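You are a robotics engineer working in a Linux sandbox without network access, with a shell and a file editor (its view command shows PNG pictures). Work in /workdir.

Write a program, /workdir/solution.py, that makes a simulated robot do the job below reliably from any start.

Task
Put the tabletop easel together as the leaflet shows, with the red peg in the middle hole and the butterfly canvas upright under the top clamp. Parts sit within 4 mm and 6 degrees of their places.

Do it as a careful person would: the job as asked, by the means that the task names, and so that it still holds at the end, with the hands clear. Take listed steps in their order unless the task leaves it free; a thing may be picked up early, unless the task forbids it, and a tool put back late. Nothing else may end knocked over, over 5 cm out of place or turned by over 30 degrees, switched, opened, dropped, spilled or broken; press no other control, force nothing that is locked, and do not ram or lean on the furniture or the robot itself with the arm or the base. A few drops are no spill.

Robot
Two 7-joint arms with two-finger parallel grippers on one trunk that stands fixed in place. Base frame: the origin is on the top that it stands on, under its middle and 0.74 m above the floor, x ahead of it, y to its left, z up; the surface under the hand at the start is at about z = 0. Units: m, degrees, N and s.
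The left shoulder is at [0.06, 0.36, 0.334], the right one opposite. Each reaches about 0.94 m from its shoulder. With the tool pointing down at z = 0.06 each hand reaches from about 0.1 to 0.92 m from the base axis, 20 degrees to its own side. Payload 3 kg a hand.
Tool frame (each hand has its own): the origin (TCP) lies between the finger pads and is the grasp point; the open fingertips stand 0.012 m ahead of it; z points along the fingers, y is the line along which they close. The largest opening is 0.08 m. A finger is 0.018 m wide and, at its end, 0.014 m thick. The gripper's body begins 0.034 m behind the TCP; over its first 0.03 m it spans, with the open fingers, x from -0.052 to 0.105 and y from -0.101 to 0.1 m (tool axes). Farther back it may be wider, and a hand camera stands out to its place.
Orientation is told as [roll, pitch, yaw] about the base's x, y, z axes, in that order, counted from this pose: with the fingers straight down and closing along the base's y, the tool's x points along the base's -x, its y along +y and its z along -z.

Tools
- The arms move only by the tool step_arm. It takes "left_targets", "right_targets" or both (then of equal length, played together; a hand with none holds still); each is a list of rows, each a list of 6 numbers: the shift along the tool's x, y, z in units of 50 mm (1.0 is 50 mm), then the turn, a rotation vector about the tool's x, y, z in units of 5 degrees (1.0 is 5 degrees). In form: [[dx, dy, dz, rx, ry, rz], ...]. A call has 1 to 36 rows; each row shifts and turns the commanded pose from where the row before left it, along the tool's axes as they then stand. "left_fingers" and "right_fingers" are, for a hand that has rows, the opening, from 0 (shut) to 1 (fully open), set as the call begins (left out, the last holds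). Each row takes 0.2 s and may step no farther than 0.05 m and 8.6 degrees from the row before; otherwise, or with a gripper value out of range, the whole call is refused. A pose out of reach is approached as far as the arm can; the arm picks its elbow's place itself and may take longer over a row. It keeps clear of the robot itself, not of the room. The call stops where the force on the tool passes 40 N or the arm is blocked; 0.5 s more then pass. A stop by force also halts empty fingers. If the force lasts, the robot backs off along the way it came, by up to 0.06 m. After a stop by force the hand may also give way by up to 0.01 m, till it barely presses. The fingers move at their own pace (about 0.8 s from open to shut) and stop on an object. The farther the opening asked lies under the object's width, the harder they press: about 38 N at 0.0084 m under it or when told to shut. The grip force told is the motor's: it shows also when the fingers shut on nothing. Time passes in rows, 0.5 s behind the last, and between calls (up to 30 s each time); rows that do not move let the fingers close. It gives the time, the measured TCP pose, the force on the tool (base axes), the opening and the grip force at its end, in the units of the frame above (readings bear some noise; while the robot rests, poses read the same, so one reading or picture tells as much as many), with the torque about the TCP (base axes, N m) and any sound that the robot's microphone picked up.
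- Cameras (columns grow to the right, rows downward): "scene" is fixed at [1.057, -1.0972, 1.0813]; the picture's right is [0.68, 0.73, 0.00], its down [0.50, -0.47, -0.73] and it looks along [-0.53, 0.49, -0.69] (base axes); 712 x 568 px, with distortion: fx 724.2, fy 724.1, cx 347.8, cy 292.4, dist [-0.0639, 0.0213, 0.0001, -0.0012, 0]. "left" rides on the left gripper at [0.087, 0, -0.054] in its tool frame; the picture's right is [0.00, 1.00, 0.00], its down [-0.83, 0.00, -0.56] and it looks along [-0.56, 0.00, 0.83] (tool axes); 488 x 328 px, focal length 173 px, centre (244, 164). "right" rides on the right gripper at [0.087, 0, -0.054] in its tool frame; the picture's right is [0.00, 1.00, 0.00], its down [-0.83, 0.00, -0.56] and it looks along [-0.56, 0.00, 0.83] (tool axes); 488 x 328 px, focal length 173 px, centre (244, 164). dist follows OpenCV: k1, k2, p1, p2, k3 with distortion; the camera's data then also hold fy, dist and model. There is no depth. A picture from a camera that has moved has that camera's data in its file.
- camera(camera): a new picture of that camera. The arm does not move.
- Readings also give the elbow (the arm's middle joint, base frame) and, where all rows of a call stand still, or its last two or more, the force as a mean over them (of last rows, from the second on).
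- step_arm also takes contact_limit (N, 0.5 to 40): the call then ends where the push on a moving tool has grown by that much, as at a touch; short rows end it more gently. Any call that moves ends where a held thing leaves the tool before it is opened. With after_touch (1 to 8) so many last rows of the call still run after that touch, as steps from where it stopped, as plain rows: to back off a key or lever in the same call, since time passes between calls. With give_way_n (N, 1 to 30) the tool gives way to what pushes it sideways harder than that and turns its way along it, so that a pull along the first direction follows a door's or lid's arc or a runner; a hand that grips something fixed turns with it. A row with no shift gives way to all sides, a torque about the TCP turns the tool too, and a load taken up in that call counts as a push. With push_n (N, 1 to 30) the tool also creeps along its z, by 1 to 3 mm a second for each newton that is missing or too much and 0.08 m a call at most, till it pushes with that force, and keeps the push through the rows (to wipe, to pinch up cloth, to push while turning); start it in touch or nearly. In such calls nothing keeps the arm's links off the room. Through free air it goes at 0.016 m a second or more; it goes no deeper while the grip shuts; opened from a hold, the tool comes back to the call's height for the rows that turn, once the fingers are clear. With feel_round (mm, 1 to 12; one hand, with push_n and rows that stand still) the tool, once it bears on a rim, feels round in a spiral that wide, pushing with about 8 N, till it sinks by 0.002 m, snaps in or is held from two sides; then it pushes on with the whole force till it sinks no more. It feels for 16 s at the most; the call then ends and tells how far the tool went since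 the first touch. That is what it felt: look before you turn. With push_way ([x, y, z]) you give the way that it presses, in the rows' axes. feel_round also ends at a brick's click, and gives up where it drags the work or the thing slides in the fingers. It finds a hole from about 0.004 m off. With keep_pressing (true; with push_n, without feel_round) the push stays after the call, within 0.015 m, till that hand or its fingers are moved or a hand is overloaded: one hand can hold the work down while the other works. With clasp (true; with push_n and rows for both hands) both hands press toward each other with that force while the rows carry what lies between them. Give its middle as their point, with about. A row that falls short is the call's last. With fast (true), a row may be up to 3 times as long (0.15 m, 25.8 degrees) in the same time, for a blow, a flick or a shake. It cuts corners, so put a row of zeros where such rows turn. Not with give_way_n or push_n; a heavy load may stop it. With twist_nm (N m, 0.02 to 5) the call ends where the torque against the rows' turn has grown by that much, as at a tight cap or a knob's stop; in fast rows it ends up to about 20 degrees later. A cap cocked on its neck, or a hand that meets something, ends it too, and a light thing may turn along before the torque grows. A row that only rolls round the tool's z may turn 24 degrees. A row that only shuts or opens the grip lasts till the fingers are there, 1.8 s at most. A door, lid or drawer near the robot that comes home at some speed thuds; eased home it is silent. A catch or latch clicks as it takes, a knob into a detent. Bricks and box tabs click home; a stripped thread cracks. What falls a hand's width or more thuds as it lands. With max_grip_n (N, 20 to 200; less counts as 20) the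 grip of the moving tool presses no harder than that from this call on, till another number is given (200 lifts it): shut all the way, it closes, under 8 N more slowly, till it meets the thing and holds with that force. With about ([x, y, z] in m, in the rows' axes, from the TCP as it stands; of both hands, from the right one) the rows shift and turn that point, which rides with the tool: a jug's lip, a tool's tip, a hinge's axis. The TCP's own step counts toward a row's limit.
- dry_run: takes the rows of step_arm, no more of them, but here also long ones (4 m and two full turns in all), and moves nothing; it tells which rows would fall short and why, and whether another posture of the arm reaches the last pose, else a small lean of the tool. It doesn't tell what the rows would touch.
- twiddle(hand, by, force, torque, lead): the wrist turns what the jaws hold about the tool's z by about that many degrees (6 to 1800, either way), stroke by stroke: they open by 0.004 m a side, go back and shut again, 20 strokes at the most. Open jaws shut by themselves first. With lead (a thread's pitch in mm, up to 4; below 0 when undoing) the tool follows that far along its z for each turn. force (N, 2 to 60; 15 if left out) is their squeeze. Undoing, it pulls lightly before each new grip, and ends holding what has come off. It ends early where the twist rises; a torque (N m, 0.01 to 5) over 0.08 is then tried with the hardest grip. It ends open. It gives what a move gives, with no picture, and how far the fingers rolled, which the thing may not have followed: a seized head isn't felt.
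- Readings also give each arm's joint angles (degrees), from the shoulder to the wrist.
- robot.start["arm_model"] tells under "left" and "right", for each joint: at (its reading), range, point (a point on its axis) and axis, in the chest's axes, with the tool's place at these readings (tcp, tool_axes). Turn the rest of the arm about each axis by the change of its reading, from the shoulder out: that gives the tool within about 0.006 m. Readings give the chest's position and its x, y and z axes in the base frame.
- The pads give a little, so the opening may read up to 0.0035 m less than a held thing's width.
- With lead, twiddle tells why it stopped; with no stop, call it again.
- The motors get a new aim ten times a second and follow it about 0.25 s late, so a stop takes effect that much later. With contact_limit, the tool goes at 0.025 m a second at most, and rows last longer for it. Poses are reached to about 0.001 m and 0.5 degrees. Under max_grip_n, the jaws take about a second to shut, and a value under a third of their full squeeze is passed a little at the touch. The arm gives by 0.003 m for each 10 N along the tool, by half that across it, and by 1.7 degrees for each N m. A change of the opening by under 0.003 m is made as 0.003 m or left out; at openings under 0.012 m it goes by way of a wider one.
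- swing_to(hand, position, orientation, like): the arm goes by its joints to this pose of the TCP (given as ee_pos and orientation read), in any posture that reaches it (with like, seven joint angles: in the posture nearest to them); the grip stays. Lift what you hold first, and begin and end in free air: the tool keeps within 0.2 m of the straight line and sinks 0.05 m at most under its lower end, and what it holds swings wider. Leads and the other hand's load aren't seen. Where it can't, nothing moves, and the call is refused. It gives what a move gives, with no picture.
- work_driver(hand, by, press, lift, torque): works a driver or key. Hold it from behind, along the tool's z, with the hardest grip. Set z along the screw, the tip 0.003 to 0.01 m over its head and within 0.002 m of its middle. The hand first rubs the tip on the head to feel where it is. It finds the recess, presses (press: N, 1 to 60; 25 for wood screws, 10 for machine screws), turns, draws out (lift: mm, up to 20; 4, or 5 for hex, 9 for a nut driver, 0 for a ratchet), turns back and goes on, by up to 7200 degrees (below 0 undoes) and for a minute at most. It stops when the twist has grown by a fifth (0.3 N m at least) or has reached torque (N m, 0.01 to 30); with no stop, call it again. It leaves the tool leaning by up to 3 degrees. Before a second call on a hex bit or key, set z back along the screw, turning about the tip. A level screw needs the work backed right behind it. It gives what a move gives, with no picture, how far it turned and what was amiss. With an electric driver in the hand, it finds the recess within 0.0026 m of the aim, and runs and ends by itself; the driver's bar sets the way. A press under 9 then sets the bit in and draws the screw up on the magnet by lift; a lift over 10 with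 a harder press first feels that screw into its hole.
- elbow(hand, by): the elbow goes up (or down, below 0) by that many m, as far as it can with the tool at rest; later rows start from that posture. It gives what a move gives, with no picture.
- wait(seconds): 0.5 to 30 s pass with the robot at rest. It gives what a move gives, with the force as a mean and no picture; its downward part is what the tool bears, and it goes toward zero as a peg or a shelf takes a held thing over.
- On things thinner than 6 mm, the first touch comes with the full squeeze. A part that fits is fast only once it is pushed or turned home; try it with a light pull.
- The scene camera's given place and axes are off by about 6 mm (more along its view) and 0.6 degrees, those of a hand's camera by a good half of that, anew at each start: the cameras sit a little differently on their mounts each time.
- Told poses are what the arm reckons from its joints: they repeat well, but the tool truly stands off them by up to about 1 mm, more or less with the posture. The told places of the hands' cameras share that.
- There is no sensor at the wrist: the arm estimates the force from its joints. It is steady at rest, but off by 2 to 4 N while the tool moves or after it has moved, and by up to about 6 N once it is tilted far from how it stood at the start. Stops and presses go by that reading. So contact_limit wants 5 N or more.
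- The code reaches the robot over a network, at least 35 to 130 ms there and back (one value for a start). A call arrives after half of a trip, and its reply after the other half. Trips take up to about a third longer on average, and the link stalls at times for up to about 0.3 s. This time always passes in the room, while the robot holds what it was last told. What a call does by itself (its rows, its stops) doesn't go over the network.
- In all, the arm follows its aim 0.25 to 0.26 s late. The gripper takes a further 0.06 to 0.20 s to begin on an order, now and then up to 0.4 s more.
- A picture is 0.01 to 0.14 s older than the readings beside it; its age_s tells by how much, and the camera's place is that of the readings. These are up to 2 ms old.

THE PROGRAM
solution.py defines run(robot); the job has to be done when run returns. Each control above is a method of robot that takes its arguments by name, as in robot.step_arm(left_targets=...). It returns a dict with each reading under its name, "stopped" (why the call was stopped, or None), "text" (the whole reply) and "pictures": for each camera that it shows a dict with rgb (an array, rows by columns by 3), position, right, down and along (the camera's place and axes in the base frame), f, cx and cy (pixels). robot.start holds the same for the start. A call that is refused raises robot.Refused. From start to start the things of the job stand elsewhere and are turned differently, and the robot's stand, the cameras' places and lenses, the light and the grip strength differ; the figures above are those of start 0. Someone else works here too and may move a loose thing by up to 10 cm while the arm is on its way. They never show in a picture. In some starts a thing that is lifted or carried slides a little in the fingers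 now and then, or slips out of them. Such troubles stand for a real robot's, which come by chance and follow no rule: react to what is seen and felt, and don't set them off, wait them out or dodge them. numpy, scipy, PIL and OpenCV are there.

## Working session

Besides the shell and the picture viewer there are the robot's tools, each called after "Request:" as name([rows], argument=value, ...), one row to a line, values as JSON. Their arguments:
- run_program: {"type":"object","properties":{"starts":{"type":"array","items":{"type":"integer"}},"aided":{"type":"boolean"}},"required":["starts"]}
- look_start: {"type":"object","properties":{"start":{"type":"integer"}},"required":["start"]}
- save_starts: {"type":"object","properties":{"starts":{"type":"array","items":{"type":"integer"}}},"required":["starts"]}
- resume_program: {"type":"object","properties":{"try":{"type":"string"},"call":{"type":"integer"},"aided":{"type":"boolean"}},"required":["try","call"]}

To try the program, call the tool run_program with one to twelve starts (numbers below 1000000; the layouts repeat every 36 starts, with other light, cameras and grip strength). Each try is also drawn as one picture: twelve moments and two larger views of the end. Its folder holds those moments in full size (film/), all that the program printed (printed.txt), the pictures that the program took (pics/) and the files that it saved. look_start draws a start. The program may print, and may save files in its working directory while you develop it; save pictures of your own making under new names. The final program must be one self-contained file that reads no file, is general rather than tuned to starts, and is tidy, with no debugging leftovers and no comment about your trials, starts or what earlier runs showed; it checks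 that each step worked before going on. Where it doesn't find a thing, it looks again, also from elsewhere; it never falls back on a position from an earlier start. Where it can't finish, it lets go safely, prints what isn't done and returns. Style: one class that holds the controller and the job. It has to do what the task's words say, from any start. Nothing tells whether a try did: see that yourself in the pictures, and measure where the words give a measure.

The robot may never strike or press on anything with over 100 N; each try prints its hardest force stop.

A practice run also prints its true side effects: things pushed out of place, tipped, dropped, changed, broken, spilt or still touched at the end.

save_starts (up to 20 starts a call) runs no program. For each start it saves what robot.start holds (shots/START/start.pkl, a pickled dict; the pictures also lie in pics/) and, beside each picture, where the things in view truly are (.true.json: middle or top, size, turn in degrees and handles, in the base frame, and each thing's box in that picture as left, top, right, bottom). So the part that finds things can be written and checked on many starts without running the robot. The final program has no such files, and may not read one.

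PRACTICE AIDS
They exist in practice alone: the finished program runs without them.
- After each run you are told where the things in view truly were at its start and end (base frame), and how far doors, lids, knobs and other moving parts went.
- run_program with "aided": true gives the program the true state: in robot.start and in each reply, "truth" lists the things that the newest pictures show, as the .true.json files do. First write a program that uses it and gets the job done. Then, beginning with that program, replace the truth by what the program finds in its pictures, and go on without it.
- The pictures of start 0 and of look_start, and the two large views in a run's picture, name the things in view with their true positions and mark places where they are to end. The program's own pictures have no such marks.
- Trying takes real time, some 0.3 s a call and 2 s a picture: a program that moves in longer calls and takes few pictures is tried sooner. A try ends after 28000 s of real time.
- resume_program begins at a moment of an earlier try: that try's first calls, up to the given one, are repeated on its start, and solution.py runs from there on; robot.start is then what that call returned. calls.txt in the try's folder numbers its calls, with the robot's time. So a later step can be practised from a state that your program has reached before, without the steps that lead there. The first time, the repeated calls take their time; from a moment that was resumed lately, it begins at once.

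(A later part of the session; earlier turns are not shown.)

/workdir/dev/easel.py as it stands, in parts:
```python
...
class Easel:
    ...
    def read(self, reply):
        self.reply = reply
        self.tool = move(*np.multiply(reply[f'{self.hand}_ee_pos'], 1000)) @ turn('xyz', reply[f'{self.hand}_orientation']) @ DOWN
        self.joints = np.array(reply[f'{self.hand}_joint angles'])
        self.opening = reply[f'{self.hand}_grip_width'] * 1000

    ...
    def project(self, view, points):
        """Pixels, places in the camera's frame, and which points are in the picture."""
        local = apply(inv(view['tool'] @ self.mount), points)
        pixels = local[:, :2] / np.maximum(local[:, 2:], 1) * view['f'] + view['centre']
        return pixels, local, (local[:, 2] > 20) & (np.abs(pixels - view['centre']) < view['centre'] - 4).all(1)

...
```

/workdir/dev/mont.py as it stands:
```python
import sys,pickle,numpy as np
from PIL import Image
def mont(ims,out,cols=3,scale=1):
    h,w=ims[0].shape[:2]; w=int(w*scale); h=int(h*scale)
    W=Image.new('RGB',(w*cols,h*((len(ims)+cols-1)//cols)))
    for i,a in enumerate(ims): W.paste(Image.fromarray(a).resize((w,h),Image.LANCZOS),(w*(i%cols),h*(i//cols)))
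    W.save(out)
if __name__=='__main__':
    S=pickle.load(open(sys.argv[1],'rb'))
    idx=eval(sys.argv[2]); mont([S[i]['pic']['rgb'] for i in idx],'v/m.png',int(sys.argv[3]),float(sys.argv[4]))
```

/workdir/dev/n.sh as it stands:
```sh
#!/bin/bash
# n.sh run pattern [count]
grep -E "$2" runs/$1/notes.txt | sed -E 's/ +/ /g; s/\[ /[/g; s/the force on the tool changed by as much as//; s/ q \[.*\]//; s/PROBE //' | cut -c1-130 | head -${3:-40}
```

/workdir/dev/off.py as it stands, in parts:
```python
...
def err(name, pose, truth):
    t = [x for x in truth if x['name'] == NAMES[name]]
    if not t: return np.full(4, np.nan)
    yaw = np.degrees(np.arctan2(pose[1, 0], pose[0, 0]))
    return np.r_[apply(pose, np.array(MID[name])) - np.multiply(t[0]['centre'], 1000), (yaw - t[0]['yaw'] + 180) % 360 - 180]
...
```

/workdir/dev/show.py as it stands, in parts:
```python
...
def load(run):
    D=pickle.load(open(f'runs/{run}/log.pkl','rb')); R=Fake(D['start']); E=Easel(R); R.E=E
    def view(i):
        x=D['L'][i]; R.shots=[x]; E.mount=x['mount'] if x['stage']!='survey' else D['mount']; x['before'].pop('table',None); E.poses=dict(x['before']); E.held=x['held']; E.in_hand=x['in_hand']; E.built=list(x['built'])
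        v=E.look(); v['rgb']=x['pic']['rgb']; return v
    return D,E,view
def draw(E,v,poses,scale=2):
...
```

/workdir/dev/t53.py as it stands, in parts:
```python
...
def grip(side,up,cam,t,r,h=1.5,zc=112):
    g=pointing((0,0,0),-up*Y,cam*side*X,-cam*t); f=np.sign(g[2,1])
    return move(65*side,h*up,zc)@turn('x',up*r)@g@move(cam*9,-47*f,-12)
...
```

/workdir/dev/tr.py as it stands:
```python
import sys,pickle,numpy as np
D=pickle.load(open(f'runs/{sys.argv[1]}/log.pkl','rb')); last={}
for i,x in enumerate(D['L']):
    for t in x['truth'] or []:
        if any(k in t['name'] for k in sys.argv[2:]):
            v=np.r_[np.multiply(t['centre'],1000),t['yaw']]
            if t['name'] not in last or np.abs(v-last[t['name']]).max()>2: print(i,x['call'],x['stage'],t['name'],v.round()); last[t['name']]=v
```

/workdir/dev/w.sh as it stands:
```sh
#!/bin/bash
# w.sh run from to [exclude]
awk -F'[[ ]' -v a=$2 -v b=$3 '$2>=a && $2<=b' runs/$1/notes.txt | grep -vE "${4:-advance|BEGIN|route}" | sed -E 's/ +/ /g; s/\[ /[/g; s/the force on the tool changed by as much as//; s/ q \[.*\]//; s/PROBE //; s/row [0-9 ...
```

Request:
run_program(starts=[115,116,117,118,119,120,121,122,123,124,125,126], aided=true)

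```text
start 115: the program ran to its end; ended at 413 s after 178 calls; force stops 0; side effects: none; picture: runs/055_start115/film.png
truly, at the start (base frame, m): easel foot middle [0.274, -0.624, 0.035], turned -105.0 degrees; easel mast middle [0.338, -0.248, 0.021], turned 178.0 degrees; ledge peg middle [0.412, -0.131, 0.015], turned 88.0 degrees; canvas ledge middle [0.443, -0.314, 0.019], turned -159.0 degrees; butterfly canvas middle [0.276, -0.186, 0.071], turned 88.0 degrees; top clamp middle [0.436, -0.208, 0.019], turned 69.0 degrees; easel parts board middle [0.353, -0.249, 0.01], turned 88.0 degrees
truly, at the end (base frame, m): easel foot middle [0.395, -0.691, 0.035], turned -170.0 degrees; easel mast middle [0.405, -0.741, 0.169], turned -170.0 degrees; ledge peg middle [0.401, -0.722, 0.114], turned -164.0 degrees; canvas ledge middle [0.402, -0.725, 0.135], turned -170.0 degrees; butterfly canvas middle [0.403, -0.733, 0.205], turned -169.0 degrees; top clamp middle [0.407, -0.756, 0.272], turned -170.0 degrees; easel parts board middle [0.353, -0.249, 0.01], turned 88.0 degrees
The easel is put together.
built 6 cpu 78

start 116: the program ran to its end; ended at 855 s after 340 calls; force stops 0; side effects: none; picture: runs/055_start116/film.png
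truly, at the start (base frame, m): easel foot middle [0.282, -0.556, 0.035], turned 135.0 degrees; easel mast middle [0.225, -0.236, 0.021], turned -177.0 degrees; ledge peg middle [0.287, -0.113, 0.015], turned 93.0 degrees; canvas ledge middle [0.308, -0.312, 0.019], turned 93.0 degrees; butterfly canvas middle [0.156, -0.18, 0.071], turned 93.0 degrees; top clamp middle [0.298, -0.18, 0.02], turned 93.0 degrees; easel parts board middle [0.24, -0.236, 0.01], turned 93.0 degrees
truly, at the end (base frame, m): easel foot middle [0.278, -0.691, 0.035], turned -170.0 degrees; easel mast middle [0.287, -0.742, 0.169], turned -170.0 degrees; ledge peg middle [0.283, -0.722, 0.114], turned -165.0 degrees; canvas ledge middle [0.284, -0.726, 0.135], turned -170.0 degrees; butterfly canvas middle [0.286, -0.733, 0.205], turned -170.0 degrees; top clamp middle [0.29, -0.756, 0.272], turned -169.0 degrees; easel parts board middle [0.24, -0.236, 0.01], turned 93.0 degrees
Setback: the ledge is not where it was.
Setback: the arm fell short on its way.
Setback: the ledge cannot reach its place as it is held.
Setback: the arm fell short on its way.
Setback: the ledge cannot reach its place as it is held.
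The easel is put together.
built 6 cpu 234

start 117: the program ran to its end; ended at 409 s after 179 calls; force stops 0; side effects: none; picture: runs/055_start117/film.png
truly, at the start (base frame, m): easel foot middle [0.305, -0.605, 0.035], turned -154.0 degrees; easel mast middle [0.297, -0.212, 0.021], turned -174.0 degrees; ledge peg middle [0.353, -0.085, 0.015], turned 96.0 degrees; canvas ledge middle [0.384, -0.283, 0.019], turned 96.0 degrees; butterfly canvas middle [0.226, -0.159, 0.071], turned 96.0 degrees; top clamp middle [0.367, -0.152, 0.02], turned 96.0 degrees; easel parts board middle [0.312, -0.21, 0.01], turned 96.0 degrees; easel leaflet middle [0.036, -0.706, 0.133], turned 91.0 degrees
truly, at the end (base frame, m): easel foot middle [0.352, -0.689, 0.035], turned -169.0 degrees; easel mast middle [0.362, -0.74, 0.169], turned -169.0 degrees; ledge peg middle [0.358, -0.72, 0.114], turned -165.0 degrees; canvas ledge middle [0.358, -0.724, 0.135], turned -170.0 degrees; butterfly canvas middle [0.359, -0.731, 0.205], turned -170.0 degrees; top clamp middle [0.365, -0.754, 0.272], turned -170.0 degrees; easel leaflet middle [0.036, -0.706, 0.133], turned 91.0 degrees
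The easel is put together.
built 6 cpu 82

start 118: the program ran to its end; ended at 1095 s after 508 calls; force stops 0; side effects: none; picture: runs/055_start118/film.png
truly, at the start (base frame, m): easel foot middle [0.319, -0.555, 0.035], turned 70.0 degrees; easel mast middle [0.315, -0.207, 0.021], turned -177.0 degrees; ledge peg middle [0.378, -0.083, 0.015], turned 93.0 degrees; canvas ledge middle [0.399, -0.282, 0.019], turned 93.0 degrees; butterfly canvas middle [0.247, -0.15, 0.071], turned 93.0 degrees; top clamp middle [0.422, -0.144, 0.018], turned -162.0 degrees; easel parts board middle [0.33, -0.206, 0.01], turned 93.0 degrees
truly, at the end (base frame, m): easel foot middle [0.375, -0.688, 0.035], turned -169.0 degrees; easel mast middle [0.385, -0.739, 0.169], turned -169.0 degrees; ledge peg middle [0.381, -0.719, 0.114], turned -161.0 degrees; canvas ledge middle [0.382, -0.723, 0.135], turned -169.0 degrees; butterfly canvas middle [0.406, -0.726, 0.204], turned -168.0 degrees; top clamp middle [0.388, -0.754, 0.272], turned -169.0 degrees; easel leaflet middle [0.03, -0.707, 0.133], turned 88.0 degrees
Setback: the foot slipped out of the fingers.
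Setback: the peg is not where it was.
Setback: the peg is not where it was.
Setback: the ledge slipped out of the fingers.
Setback: the canvas slipped out of the fingers.
Setback: the canvas slipped out of the fingers.
Put together, but not seen to be in place: canvas.
built 6 cpu 279

start 119: the program ran to its end; ended at 570 s after 228 calls; force stops 0; side effects: none; picture: runs/055_start119/film.png
truly, at the start (base frame, m): easel foot middle [0.313, -0.553, 0.035], turned 65.0 degrees; easel mast middle [0.277, -0.169, 0.021], turned 174.0 degrees; ledge peg middle [0.358, -0.057, 0.015], turned 84.0 degrees; canvas ledge middle [0.384, -0.243, 0.019], turned -42.0 degrees; butterfly canvas middle [0.219, -0.102, 0.071], turned 84.0 degrees; top clamp middle [0.358, -0.126, 0.02], turned 84.0 degrees; easel parts board middle [0.292, -0.171, 0.01], turned 84.0 degrees
truly, at the end (base frame, m): easel foot middle [0.337, -0.7, 0.035], turned -170.0 degrees; easel mast middle [0.346, -0.751, 0.169], turned -170.0 degrees; ledge peg middle [0.342, -0.731, 0.114], turned -165.0 degrees; canvas ledge middle [0.342, -0.735, 0.135], turned -170.0 degrees; butterfly canvas middle [0.346, -0.742, 0.205], turned -170.0 degrees; top clamp middle [0.348, -0.766, 0.272], turned -170.0 degrees
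Setback: the peg did not go into its place.
Setback: the peg did not go into its place.
The easel is put together.
built 6 cpu 121

start 120: the program ran to its end; ended at 436 s after 205 calls; force stops 0; side effects: none; picture: runs/055_start120/film.png
truly, at the start (base frame, m): easel foot middle [0.384, -0.606, 0.035], turned -159.0 degrees; easel mast middle [0.313, -0.251, 0.021], turned 179.0 degrees; ledge peg middle [0.385, -0.132, 0.015], turned 89.0 degrees; canvas ledge middle [0.431, -0.315, 0.019], turned -36.0 degrees; butterfly canvas middle [0.249, -0.189, 0.071], turned 89.0 degrees; top clamp middle [0.444, -0.188, 0.014], turned 9.0 degrees; easel leaflet middle [0.111, -0.715, 0.133], turned 82.0 degrees; easel parts board middle [0.328, -0.251, 0.01], turned 89.0 degrees
truly, at the end (base frame, m): easel foot middle [0.371, -0.687, 0.035], turned -170.0 degrees; easel mast middle [0.381, -0.738, 0.169], turned -170.0 degrees; ledge peg middle [0.377, -0.718, 0.114], turned -165.0 degrees; canvas ledge middle [0.378, -0.722, 0.135], turned -170.0 degrees; butterfly canvas middle [0.379, -0.73, 0.205], turned -169.0 degrees; top clamp middle [0.384, -0.753, 0.272], turned -169.0 degrees; easel leaflet middle [0.111, -0.715, 0.133], turned 82.0 degrees; easel parts board middle [0.328, -0.251, 0.01], turned 89.0 degrees
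Setback: the foot is not where it was.
The easel is put together.
built 6 cpu 89

start 121: the program ran to its end; ended at 398 s after 175 calls; force stops 0; side effects: none; picture: runs/055_start121/film.png
truly, at the start (base frame, m): easel foot middle [0.276, -0.609, 0.035], turned 171.0 degrees; easel mast middle [0.32, -0.252, 0.021], turned 179.0 degrees; ledge peg middle [0.392, -0.133, 0.015], turned 89.0 degrees; canvas ledge middle [0.438, -0.362, 0.018], turned 125.0 degrees; butterfly canvas middle [0.256, -0.19, 0.071], turned 89.0 degrees; top clamp middle [0.398, -0.202, 0.02], turned 89.0 degrees; easel parts board middle [0.335, -0.252, 0.01], turned 89.0 degrees
truly, at the end (base frame, m): easel foot middle [0.378, -0.689, 0.035], turned -169.0 degrees; easel mast middle [0.387, -0.74, 0.169], turned -169.0 degrees; ledge peg middle [0.383, -0.72, 0.114], turned -164.0 degrees; canvas ledge middle [0.384, -0.723, 0.135], turned -169.0 degrees; butterfly canvas middle [0.386, -0.731, 0.205], turned -170.0 degrees; top clamp middle [0.389, -0.754, 0.272], turned -169.0 degrees; easel parts board middle [0.335, -0.252, 0.01], turned 89.0 degrees
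The easel is put together.
built 6 cpu 77

start 122: the program ran to its end; ended at 810 s after 366 calls; force stops 0; side effects: none; picture: runs/055_start122/film.png
truly, at the start (base frame, m): easel foot middle [0.305, -0.611, 0.035], turned -37.0 degrees; easel mast middle [0.331, -0.253, 0.021], turned -177.0 degrees; ledge peg middle [0.393, -0.13, 0.015], turned 93.0 degrees; canvas ledge middle [0.415, -0.329, 0.019], turned 93.0 degrees; butterfly canvas middle [0.263, -0.197, 0.071], turned 93.0 degrees; top clamp middle [0.437, -0.205, 0.017], turned 80.0 degrees; easel parts board middle [0.346, -0.253, 0.01], turned 93.0 degrees
truly, at the end (base frame, m): easel foot middle [0.387, -0.697, 0.035], turned -166.0 degrees; easel mast middle [0.4, -0.747, 0.169], turned -166.0 degrees; ledge peg middle [0.394, -0.728, 0.114], turned -166.0 degrees; canvas ledge middle [0.395, -0.731, 0.135], turned -166.0 degrees; butterfly canvas middle [0.396, -0.738, 0.206], turned -165.0 degrees; top clamp middle [0.403, -0.761, 0.272], turned -165.0 degrees; easel parts board middle [0.346, -0.253, 0.01], turned 93.0 degrees
Setback: the peg did not go into its place.
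Setback: the peg slipped out of the fingers.
Setback: the canvas slipped out of the fingers.
The easel is put together.
built 6 cpu 180

start 123: the program ran to its end; ended at 613 s after 263 calls; force stops 0; side effects: none; picture: runs/055_start123/film.png
truly, at the start (base frame, m): easel foot middle [0.296, -0.585, 0.035], turned -7.0 degrees; easel mast middle [0.318, -0.211, 0.021], turned 172.0 degrees; ledge peg middle [0.404, -0.102, 0.015], turned 82.0 degrees; canvas ledge middle [0.425, -0.358, 0.018], turned -155.0 degrees; butterfly canvas middle [0.262, -0.142, 0.071], turned 82.0 degrees; top clamp middle [0.441, -0.193, 0.016], turned -32.0 degrees; easel parts board middle [0.333, -0.213, 0.01], turned 82.0 degrees
truly, at the end (base frame, m): easel foot middle [0.374, -0.705, 0.035], turned -166.0 degrees; easel mast middle [0.386, -0.755, 0.169], turned -166.0 degrees; ledge peg middle [0.381, -0.735, 0.114], turned -160.0 degrees; canvas ledge middle [0.382, -0.739, 0.135], turned -166.0 degrees; butterfly canvas middle [0.383, -0.746, 0.205], turned -165.0 degrees; top clamp middle [0.39, -0.768, 0.272], turned -165.0 degrees; easel leaflet middle [0.073, -0.724, 0.133], turned 92.0 degrees
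Setback: the peg did not go into its place.
Setback: the peg did not go into its place.
Setback: the peg is not where it was.
The easel is put together.
built 6 cpu 127

start 124: the program ran to its end; ended at 423 s after 176 calls; force stops 0; side effects: none; picture: runs/055_start124/film.png
truly, at the start (base frame, m): easel foot middle [0.289, -0.606, 0.035], turned -61.0 degrees; easel mast middle [0.317, -0.266, 0.021], turned -166.0 degrees; ledge peg middle [0.355, -0.133, 0.015], turned 104.0 degrees; canvas ledge middle [0.462, -0.327, 0.019], turned -52.0 degrees; butterfly canvas middle [0.239, -0.224, 0.071], turned 104.0 degrees; top clamp middle [0.408, -0.183, 0.019], turned 140.0 degrees; easel parts board middle [0.331, -0.263, 0.01], turned 104.0 degrees
truly, at the end (base frame, m): easel foot middle [0.373, -0.69, 0.035], turned -170.0 degrees; easel mast middle [0.382, -0.741, 0.169], turned -170.0 degrees; ledge peg middle [0.378, -0.721, 0.114], turned -164.0 degrees; canvas ledge middle [0.379, -0.725, 0.135], turned -170.0 degrees; butterfly canvas middle [0.38, -0.732, 0.205], turned -169.0 degrees; top clamp middle [0.384, -0.755, 0.272], turned -170.0 degrees; easel parts board middle [0.331, -0.263, 0.01], turned 104.0 degrees
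The easel is put together.
built 6 cpu 86

start 125: the program ran to its end; ended at 422 s after 177 calls; force stops 0; side effects: none; picture: runs/055_start125/film.png
truly, at the start (base frame, m): easel foot middle [0.307, -0.623, 0.035], turned 16.0 degrees; easel mast middle [0.325, -0.232, 0.021], turned 176.0 degrees; ledge peg middle [0.402, -0.117, 0.015], turned 86.0 degrees; canvas ledge middle [0.442, -0.318, 0.019], turned -157.0 degrees; butterfly canvas middle [0.264, -0.168, 0.071], turned 86.0 degrees; top clamp middle [0.404, -0.186, 0.02], turned 86.0 degrees; easel parts board middle [0.34, -0.233, 0.01], turned 86.0 degrees
truly, at the end (base frame, m): easel foot middle [0.381, -0.69, 0.035], turned -169.0 degrees; easel mast middle [0.391, -0.74, 0.169], turned -169.0 degrees; ledge peg middle [0.388, -0.721, 0.114], turned -164.0 degrees; canvas ledge middle [0.387, -0.724, 0.135], turned -170.0 degrees; butterfly canvas middle [0.389, -0.732, 0.205], turned -169.0 degrees; top clamp middle [0.394, -0.755, 0.272], turned -170.0 degrees; easel parts board middle [0.34, -0.233, 0.01], turned 86.0 degrees; easel leaflet middle [0.073, -0.724, 0.133], turned 91.0 degrees
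The easel is put together.
built 6 cpu 83

start 126: the program ran to its end; ended at 523 s after 240 calls; force stops 0; side effects: none; picture: runs/055_start126/film.png
truly, at the start (base frame, m): easel foot middle [0.27, -0.543, 0.035], turned 101.0 degrees; easel mast middle [0.317, -0.235, 0.021], turned -176.0 degrees; ledge peg middle [0.378, -0.111, 0.015], turned 94.0 degrees; canvas ledge middle [0.429, -0.338, 0.019], turned 77.0 degrees; butterfly canvas middle [0.248, -0.18, 0.071], turned 94.0 degrees; top clamp middle [0.446, -0.168, 0.013], turned -41.0 degrees; easel parts board middle [0.332, -0.234, 0.01], turned 94.0 degrees
truly, at the end (base frame, m): easel foot middle [0.374, -0.692, 0.035], turned -170.0 degrees; easel mast middle [0.383, -0.743, 0.169], turned -170.0 degrees; ledge peg middle [0.379, -0.723, 0.114], turned -165.0 degrees; canvas ledge middle [0.38, -0.727, 0.135], turned -170.0 degrees; butterfly canvas middle [0.38, -0.734, 0.205], turned -170.0 degrees; top clamp middle [0.385, -0.757, 0.272], turned -170.0 degrees; easel parts board middle [0.332, -0.234, 0.01], turned 94.0 degrees
Setback: the foot is not where it was.
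Setback: the peg did not go into its place.
Setback: the canvas slipped out of the fingers.
The easel is put together.
built 6 cpu 129
```

```bash
cd /workdir; dev/n.sh 055_start118 "TROUBLE|misplacement|BEGIN|slid " 80 | tail -32; OMP_NUM_THREADS=1 python3 dev/tr.py 055_start118 canvas | tail -12
```

```text
[195 pick_up ledge] BEGIN
[206 take ledge] TROUBLE the ledge slipped out of the fingers
[209 pick_up ledge] BEGIN
[209 find ledge] BEGIN
[257 put ledge] BEGIN
[262 measure_load] slid [0.1 -1. 0.4 -0.5 0. 0. ] 0.77
[270 release ledge] misplacement ledge 0.24 0.76
[270 pick_up canvas] BEGIN
[282 put canvas] BEGIN
[284 put canvas] TROUBLE the canvas slipped out of the fingers
[287 pick_up canvas] BEGIN
[287 find canvas] BEGIN
[316 put canvas] BEGIN
[318 put canvas] TROUBLE the canvas slipped out of the fingers
[321 pick_up canvas] BEGIN
[321 find canvas] BEGIN
[370 find canvas] BEGIN
[415 find canvas] BEGIN
[461 put canvas] BEGIN
[471 measure_load] slid [0. -0.4 -0.1 -0. -0.4 0. ] 0.64
[476 release canvas] misplacement canvas 0.27 0.52
[476 pick_up clamp] BEGIN
[488 put clamp] BEGIN
[493 measure_load] slid [0.5 -0.5 0.6 -0.2 -1.7 0.4] 0.76
[501 release clamp] misplacement clamp 0.10 0.71
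[501 inspect] BEGIN
[506 inspect] misplacement mast 0.48 0.46
[506 inspect] misplacement peg 0.19 0.58
[506 inspect] misplacement ledge 0.25 0.53
[506 inspect] misplacement canvas 0.10 0.23
[506 inspect] misplacement clamp 0.21 0.69
[508 inspect] misplacement canvas 0.18 0.18
0 4 survey canvas ledge [ 399. -282.   19.   93.]
0 4 survey butterfly canvas [ 247. -150.   71.   93.]
76 262 put ledge canvas ledge [ 373. -682.  355. -170.]
77 270 release ledge canvas ledge [ 381. -723.  135. -169.]
81 285 start butterfly canvas [ 311. -379.   74.  -48.]
82 290 find canvas butterfly canvas [ 309. -386.   71.  -49.]
92 319 start butterfly canvas [ 208. -451.   43.  -90.]
93 324 find canvas butterfly canvas [ 221. -476.    9. -107.]
101 373 find canvas butterfly canvas [ 269. -490.   65. -108.]
112 424 find canvas butterfly canvas [259. -11.  69.  93.]
125 471 put canvas butterfly canvas [ 394. -689.  240. -170.]
126 476 release canvas butterfly canvas [ 406. -726.  204. -168.]
```

```bash
cd /workdir; for r in 115 119 122 123 126 124; do echo == $r; dev/n.sh 055_start$r "peg.*(TROUBLE|tip|grip)|slid .*" 60 | awk '/pick_up peg/{p=1} p' | awk '{print} /ledge/{exit}' | grep -E "peg|slid" | head -14; done
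```

```text
== 115
[66 pick_up peg] grip plan_placing [0. -16. 9. -116. 116. 21.] [0. 0. 0.] 17 39 [17. 16. 11. 138. 11. 44. -156.] 2
[86 measure_load] slid [-0. -0.6 -0.1 -0. 0. -0. ] 0.65
[91 put peg] tip [-0.2 9.2 0.1] 0.59
[93 put peg] tip [-0.2 18.9 0.5] 0.55
[112 measure_load] slid [0.5 -1.2 -0.3 -0.3 -0.3 0.2] 0.78
[138 measure_load] slid [-0.1 -0.8 -0.4 -0. 0.2 -0. ] 0.88
[164 measure_load] slid [0.1 -0.6 -0. 0.1 0.5 0.1] 0.70
== 119
[66 pick_up peg] grip plan_placing [0. -16. 9. -116. 116. 21.] [0. 0. 0.] 17 39 [26. 16. 14. 140. 17. 40. -147.] 2
[85 measure_load] slid [-0.1 -0.6 -1.7 -0. -0. -0. ] 0.65
[90 put peg] tip [2. 7.8 1.8] 0.38
[92 put peg] tip [1.9 20. 0.8] 0.30
[93 put peg] TROUBLE the peg did not go into its place
[101 measure_load] slid [-0. -0.1 -1.1 0. -0. 0. ] 0.71
[106 put peg] tip [1.9 7.9 0.4] 0.33
[107 put peg] TROUBLE the peg did not go into its place
[119 pick_up peg] grip plan_placing [0. -16. 9. -116. 116. 21.] [0. 0. 0.] 17 39 [26. 16. 14. 139. 16. 41. -148.] 2
[135 measure_load] slid [0. -0.7 0.5 -0. -0. -0. ] 0.73
[140 put peg] tip [-1. 8.1 0.9] 0.47
[142 put peg] tip [-0.2 18.9 0.5] 0.48
[162 measure_load] slid [-0.1 -0.5 0.5 0. 0.1 0. ] 0.76
[190 measure_load] slid [-0.1 -0.7 -0.1 -0.1 0.1 -0. ] 0.88
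== 122
[69 pick_up peg] grip plan_placing [0. -16. 9. -116. 116. 21.] [0. 0. 0.] 17 39 [19. 15. 11. 140. 10. 43. -159.] 2
[91 measure_load] slid [0.1 0.1 3.6 -0. 0. -0. ] 0.70
[96 put peg] tip [-0. 7.1 0.1] 0.25
[97 put peg] TROUBLE the peg did not go into its place
[99 put peg] TROUBLE the peg slipped out of the fingers
[119 pick_up peg] grip plan_placing 0
[119 pick_up peg] grip plan_parking [0. -8. 11. 123. -123. 8.] [0. 0. 0.] 17 39 [-20. 1. 5. 164. -12. 21. -21.] 2
[128 park peg] grip plan_placing [0. -16. 9. -113. 113. 25.] [0. 0. 0.] 17 39 [20. 23. 25. 132. 11. 46. -144.] 1
[164 pick_up peg] grip plan_placing [0. -16. 9. -116. 116. 21.] [0. 0. 0.] 17 39 [21. 22. 25. 134. 9. 40. -142.] 1
[188 measure_load] slid [0. 0. -0.2 -0. 0. -0. ] 0.75
[193 put peg] tip [0.1 6.3 1.1] 0.53
[195 put peg] tip [0.6 20.6 -0.1] 0.56
[214 measure_load] slid [0.1 -0.3 -0.1 0. -0.1 0.1] 0.83
[328 measure_load] slid [0. 0.1 -0. -0. -0. 0. ] 0.87
== 123
[65 pick_up peg] grip plan_placing [0. -16. 9. -116. 116. 21.] [0. 0. 0.] 17 39 [20. 17. 12. 138. 16. 42. -150.] 2
[84 measure_load] slid [0.1 -0.6 2.2 0. 0. -0. ] 0.69
[89 put peg] tip [1.2 9.1 0.4] 0.29
[90 put peg] TROUBLE the peg did not go into its place
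[97 measure_load] slid [-0. -0. 0.1 -0. 0. -0. ] 0.71
[102 put peg] tip [2. 7.5 2. ] 0.39
[104 put peg] tip [0.8 18.5 0.3] 0.38
[115 put peg] TROUBLE the peg did not go into its place
[128 pick_up peg] grip plan_placing [0. -16. 9. -113. 113. 25.] [0. 0. 0.] 17 39 [18. 19. 12. 134. 16. 49. -154.] 2
[133 take peg] TROUBLE the peg is not where it was
[154 pick_up peg] grip plan_placing [0. -16. 9. -116. 116. 21.] [0. 0. 0.] 17 39 [13. 18. 19. 138. 11. 41. -150.] 1
[174 measure_load] slid [-0.2 -0.5 -2.6 -0. 0. -0. ] 0.74
[179 put peg] tip [-0.9 7.1 0.8] 0.55
[181 put peg] tip [-0.7 17.7 1. ] 0.54
== 126
[84 pick_up peg] grip plan_placing [0. -16. 9. -116. 116. 21.] [0. 0. 0.] 17 39 [22. 15. 12. 140. 10. 43. -158.] 2
[105 measure_load] slid [-0. -0.2 1.4 -0. 0. -0. ] 0.71
[110 put peg] tip [-0.5 7.4 1.4] 0.51
[112 put peg] tip [-0.7 15.8 1.8] 0.47
[113 put peg] TROUBLE the peg did not go into its place
[120 measure_load] slid [-0.1 0. -0.1 -0. 0. -0. ] 0.76
[125 put peg] tip [-0. 6.5 1.5] 0.48
[127 put peg] tip [0.1 17.2 1. ] 0.47
[145 measure_load] slid [-0.2 -0.6 0.6 -0.1 -0.4 -0. ] 0.82
[202 measure_load] slid [0.1 -0.2 -0.4 0. -0.1 -0.1] 0.88
[226 measure_load] slid [-0.1 -0.2 -0.7 -0.1 1.3 -0.2] 0.69
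== 124
[65 pick_up peg] grip plan_placing [0. -16. 9. -116. 116. 21.] [0. 0. 0.] 17 29 [17. 12. 16. 145. 6. 42. -164.] 1
[84 measure_load] slid [-0. -0.5 -0.1 -0. 0. -0. ] 0.65
[89 put peg] tip [-0. 7.1 1.1] 0.48
[91 put peg] tip [-0.1 19.5 0.5] 0.52
[110 measure_load] slid [-0.2 -0.2 0.2 0. 0.1 0.1] 0.73
[139 measure_load] slid [0.3 -0.6 -0.4 -0. -0.3 -0. ] 0.86
[161 measure_load] slid [0.6 -0.7 -0.1 -0.4 1.6 -0.2] 0.69
```

```bash
cd /workdir; cat > dev/t78.py <<'E'
import glob,re,sys
for r in sorted(glob.glob('runs/0[3-9]*_start*/notes.txt')):
    L=open(r).read().split('\n'); out=[]; last=None; grip=''
    for l in L:
        if 'pick_up peg] grip plan_placing [' in l: grip=re.findall(r'[-\d.]+',l.split('plan_placing')[1])[1:6]
        if 'PROBE slid' in l: last=l
        if 'put peg] PROBE tip' in l:
            v=[float(x) for x in re.findall(r'-?\d+\.\d*',l.split('tip')[1])]
            if last: s=[float(x) for x in re.findall(r'-?\d+\.\d*',last.split('slid')[1])]; out.append(f'|z{s[2]:+.1f} y{s[1]:+.1f}'); last=None
            if v[1]<12: out.append(f'{v[2]:+.1f}/{v[3]:.2f}')
        if 'put peg] TROUBLE the peg did not' in l: out.append('MISS')
    if out: print(r[5:-10],grip and grip[1],*out)
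E
python3 dev/t78.py | awk '{printf "%s;  ", $0} NR%2==0{print ""}' | sed 's/_start/_/g' | cut -c1-230
```

```text
030_60 8. |z+0.9 y-0.2 +1.7/0.37 MISS |z+0.8 y+0.1 -0.5/0.52;  030_72 8. |z+0.1 y-0.8 -0.5/0.53;  
030_73 8. |z+0.2 y-0.2 +0.0/0.57;  030_74 8. |z-0.3 y-0.0 +0.1/0.49;  
030_75 8. |z+0.0 y-0.0 +0.6/0.49;  030_76 9. |z+2.3 y+0.0 +0.8/0.31 MISS |z+0.7 y-0.2 +2.1/0.35 MISS |z+1.3 y-0.5 -0.7/0.22 MISS;  
030_77 8. |z+0.2 y+0.1 -0.6/0.52;  030_78 8. |z+0.3 y-0.7 -2.4/0.23 MISS |z-0.1 y-0.6 +0.1/0.45;  
034_76 8. |z-0.2 y-0.4 +0.8/0.54;  034_77 8. |z+0.3 y+0.2 +0.2/0.55;  
034_78 9. |z-0.9 y-0.6 +0.5/0.48 MISS |z-0.0 y+0.1 +0.7/0.40 MISS |z+2.1 y-0.4 +0.8/0.41 MISS |z+0.0 y-0.1 +0.7/0.42 MISS |z-0.5 y-0.5 +0.9/0.45 MISS |z+0.7 y-1.2 +0.2/0.43 MISS |z+1.3 y-0.5 +0.5/0.46;  034_79 8. |z-0.5 y-0.2 -1.5
034_80 8. |z-0.9 y+0.3 -0.4/0.56;  034_81 8. |z-0.1 y-0.5 +0.5/0.50;  
034_82 8. |z+0.4 y-0.2 -0.3/0.35 MISS |z+1.0 y-0.1 -0.1/0.31 MISS |z+2.1 y-0.2 -0.5/0.42 MISS |z-0.3 y-0.1 -1.6/0.42 MISS |z+0.6 y-0.2 +0.7/0.55;  034_83 8. |z-0.5 y-0.8 -0.2/0.52;  
048_84 8. |z-0.6 y-0.4 +0.7/0.56;  049_85 8. |z-0.7 y-0.3 +1.1/0.46;  
049_86 8. |z+1.6 y-0.8 +1.0/0.54;  049_88 8. |z+0.7 y-0.4 +1.1/0.52;  
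049_91 8. |z-0.4 y-0.9 +0.4/0.52;  051_101 8. |z+5.4 y-0.5 +0.6/0.32 MISS |z-0.1 y+0.1 +0.3/0.33 MISS |z-0.3 y-0.5 +0.5/0.52;  
051_103 8. |z-1.9 y-0.9 -0.0/0.51;  051_104 8. |z-1.0 y-0.8 +0.9/0.47;  
051_105 8. |z+0.1 y-0.7 +0.9/0.53;  051_106 8. |z-0.2 y-0.5 +0.9/0.54;  
051_107 8. |z-0.5 y-0.5 +0.6/0.48;  052_102 9. |z+0.0 y-0.3 +0.3/0.54;  
052_108 9. |z-0.3 y-0.8 +0.3/0.51;  052_109 9. |z+4.0 y-0.3 +0.2/0.50;  
052_110 9. |z+0.0 y-0.2 +1.0/0.56;  052_111 9. |z-0.4 y-0.4 +0.1/0.49;  
052_112 9. |z+0.2 y-1.2 +0.7/0.54;  052_113 9. |z+1.4 y+0.2 +0.7/0.52;  
052_114 9. |z-0.2 y-0.4 +0.7/0.52;  054_200 9. |z+0.1 y-0.4 +0.5/0.50;  
055_115 9. |z-0.1 y-0.6 +0.1/0.59;  055_116 9. |z-0.9 y+0.1 +1.2/0.53;  
055_117 9. |z-0.3 y-0.6 +1.2/0.55;  055_118 9. |z-0.4 y-0.5 +0.9/0.49;  
055_119 9. |z-1.7 y-0.6 +1.8/0.38 MISS |z-1.1 y-0.1 +0.4/0.33 MISS |z+0.5 y-0.7 +0.9/0.47;  055_120 9. |z-0.6 y-0.4 +0.8/0.51;  
055_121 9. |z-0.5 y+0.1 +0.7/0.49;  055_122 9. |z+3.6 y+0.1 +0.1/0.25 MISS |z-0.2 y+0.0 +1.1/0.53;  
055_123 9. |z+2.2 y-0.6 +0.4/0.29 MISS |z+0.1 y-0.0 +2.0/0.39 MISS |z-2.6 y-0.5 +0.8/0.55;  055_124 9. |z-0.1 y-0.5 +1.1/0.48;  
055_125 9. |z+0.5 y-1.0 +0.3/0.61;  055_126 9. |z+1.4 y-0.2 +1.4/0.51 MISS |z-0.1 y+0.0 +1.5/0.48;  
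```

```bash
cd /workdir; dev/w.sh 055_start118 440 477 'advance|BEGIN|route|search|slide'; OMP_NUM_THREADS=1 python3 dev/show.py 055_start118 "[122,123,124,125,126,131]" 3 1.1
```

```text
[448 pick_up canvas] grip plan_placing [47. 0. 113. -0. -138. -0.] [0. 0. 0.] 17 39 [48. -18. 8. 168. 109. 26. -135.] 0
[455 take canvas] fit v [122] 0.79 canvas [0.7 -7.5 -0.3 -0.5 0.1 -0.2]
[455 take canvas] fit v [122] 0.78 canvas [0. 0. 0. -0.1 -0. -0. ]
[457 take canvas] fit v [122, 123] 0.76 canvas [0.3 -5. -1.2 -0.3 0.3 -0.2]
[457 take canvas] fit v [123] 0.71 canvas [-0. -0. -0. 0. -0.1 -0. ]
[459 take canvas] fit v [122, 123, 124] 0.73 canvas [0.2 -3.2 -1.2 -0.4 0.3 -0.4]
[459 take canvas] fit v [124] 0.80 canvas [-0.1 0.1 0. 0.1 -0.1 -0.1]
[471 measure_load] load 0.64 0.66
[471 measure_load] slid [0. -0.4 -0.1 -0. -0.4 0. ] 0.64
[471 put canvas] fit v [125] 0.56 foot+mast+peg+ledge [1.8 0. 0. 0.1 -0.1 0.2]
[471 put canvas] refit v [125] 0.57 foot+mast+peg+ledge [1.7 -0. 0. 0.1 -0.1 0.2]
[471 put canvas] fit v [125] 0.58 mast+peg+ledge [0. -0. 0. 0. -0. 0.1]
[473 put canvas] STOP  [-0.4, 1.4, -0.4] w 16.5 41.7 at [338. -752. 253.] t 1019.8
[473 put canvas] lower -10 [-0.3 0.4 -1.8] True
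[476 release canvas] fit v [126] 0.62 foot+mast+peg+ledge [-1.8 0.1 0.1 0.3 -0.2 -0.1]
[476 release canvas] fit v [126] 0.67 mast+peg+ledge [0. 0. 0. 0. -0. -0.2]
[476 release canvas] fit v [126] 0.52 canvas [-0.9 0.3 0. -0.2 -0.1 0.1]
[476 release canvas] misplacement canvas 0.27 0.52
[476 pick_up clamp] grip plan_placing [-12. -8. 17. 173. 0. 50.] [0. 0. 0.] 55 77 [14. 31. 10. 116. 10. 78. -1.] 1
```

View /workdir/v/m.png

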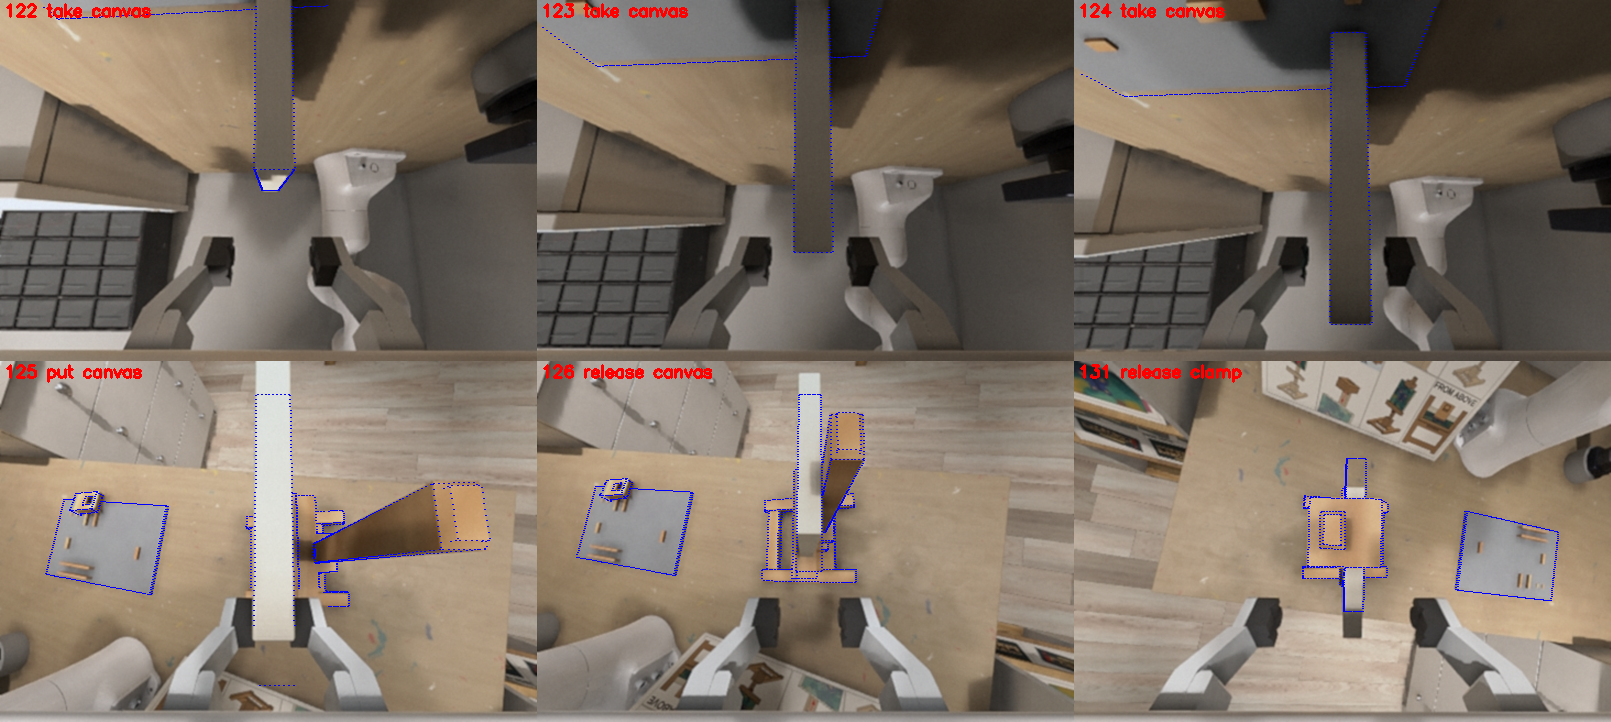

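```bash
cd /workdir; cat dev/t67.py; cat > dev/t79.py <<'E'
from show import *
ims=[]
for run,calls in eval(sys.argv[1]):
    D,E,view=load(run)
    for c in calls:
        i=[k for k,l in enumerate(D['L']) if l['call']==c][0]; v=view(i); x=D['L'][i]
        P={**x['before'],**({x['held']:x['tool']@x['in_hand']} if x['held'] else {}),**x.get('after',{})}
        u,w=E.project(v,P['peg'][None,:3,3])[0][0].astype(int)
        a=draw(E,v,{},4); b=draw(E,v,{k:P[k] for k in ('peg','mast')},4)
        im=np.ascontiguousarray(np.hstack([t[4*(w-58):4*(w+32),4*(u-24):4*(u+24)] for t in (a,b)])); cv2.putText(im,f'{run[-3:]} {c}',(4,16),0,.55,(255,0,0),2); ims.append(im)
        print(run,c,err('peg',P['peg'],x['truth'] or [])[:3]@x['tool'][:3,:3],round(x['opening'],1))
mont(ims,'v/m.png',4,1)
E
OMP_NUM_THREADS=1 python3 dev/t79.py "[('055_start119',[85,101,135]),('055_start122',[91,188]),('055_start123',[84,97,174]),('055_start126',[105,120]),('055_start115',[86]),('055_start124',[84])]"
```

```text
from show import *
import re
from multiprocessing import Pool
def job(r):
    try: D,E,view=load(r)
    except Exception: return []
    notes=open(f'runs/{r}/notes.txt').read().split('\n'); out=[]
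    for i,l in enumerate(D['L']):
        if l['stage']=='put '+sys.argv[1] and l['held']:
            v=view(i); n=l['held']; ld={n:E.tool@E.in_hand}; row=[]
            for slack,pit in (((1,1,1,.5,1,.5),0),((3,1,3,1,6,1),0),((3,1,3,1,6,1),-5),((3,1,3,1,6,1),5)):
                g=E.tool@turn('y',pit)
                p,s=E.fit([v],[({n:g@E.in_hand},g,slack)],(4,3,2.5,2,1.5,1.5)); u=untwist(inv(E.tool)@p[n]@inv(E.in_hand)); row.append(f'{u[0]:4.1f} {u[2]:4.1f} p{u[4]:4.1f} {s:.2f}')
            low=[m for m in notes if m and 'PROBE lower' in m and l['call']<int(m[1:].split()[0])<l['call']+9 and m.endswith('True')]
            e=err(n,l['after'][n],l['truth'] or []) if 'after' in l else 0
            out.append(f"{r[1:3]}_{r[9:]} "+' | '.join(row)+' '+','.join(m.split(']')[-2].split()[-1] for m in low))
    return out
if __name__=='__main__':
    import glob
    for o in Pool(2).map(job,[r[5:] for r in sorted(glob.glob('runs/034*')+glob.glob('runs/049*')+glob.glob('runs/051*')+glob.glob('runs/030*'))]):
        for x in o[:1]: print(x)
055_start119 85 [ 0.3  0.  -1.4] 16.4
055_start119 101 [ 0.9 -0.1 -0.8] 16.4
055_start119 135 [ 1.1 -0.8 -1.4] 16.1
055_start122 91 [-0.7 -0.1 -0.3] 16.0
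055_start122 188 [-0.8 -0.3  0.7] 16.3
055_start123 84 [ 1.  -0.4  0. ] 16.2
055_start123 97 [ 1.2 -0.7 -0.1] 16.2
055_start123 174 [ 0.8 -0.8 -0.7] 16.9
055_start126 105 [ 2.2 -0.3 -2. ] 16.4
055_start126 120 [ 2.8 -0.3 -1.5] 16.4
055_start115 86 [ 1.1 -0.4 -1.7] 16.1
055_start124 84 [ 0.3 -0.1  0.2] 16.5
```

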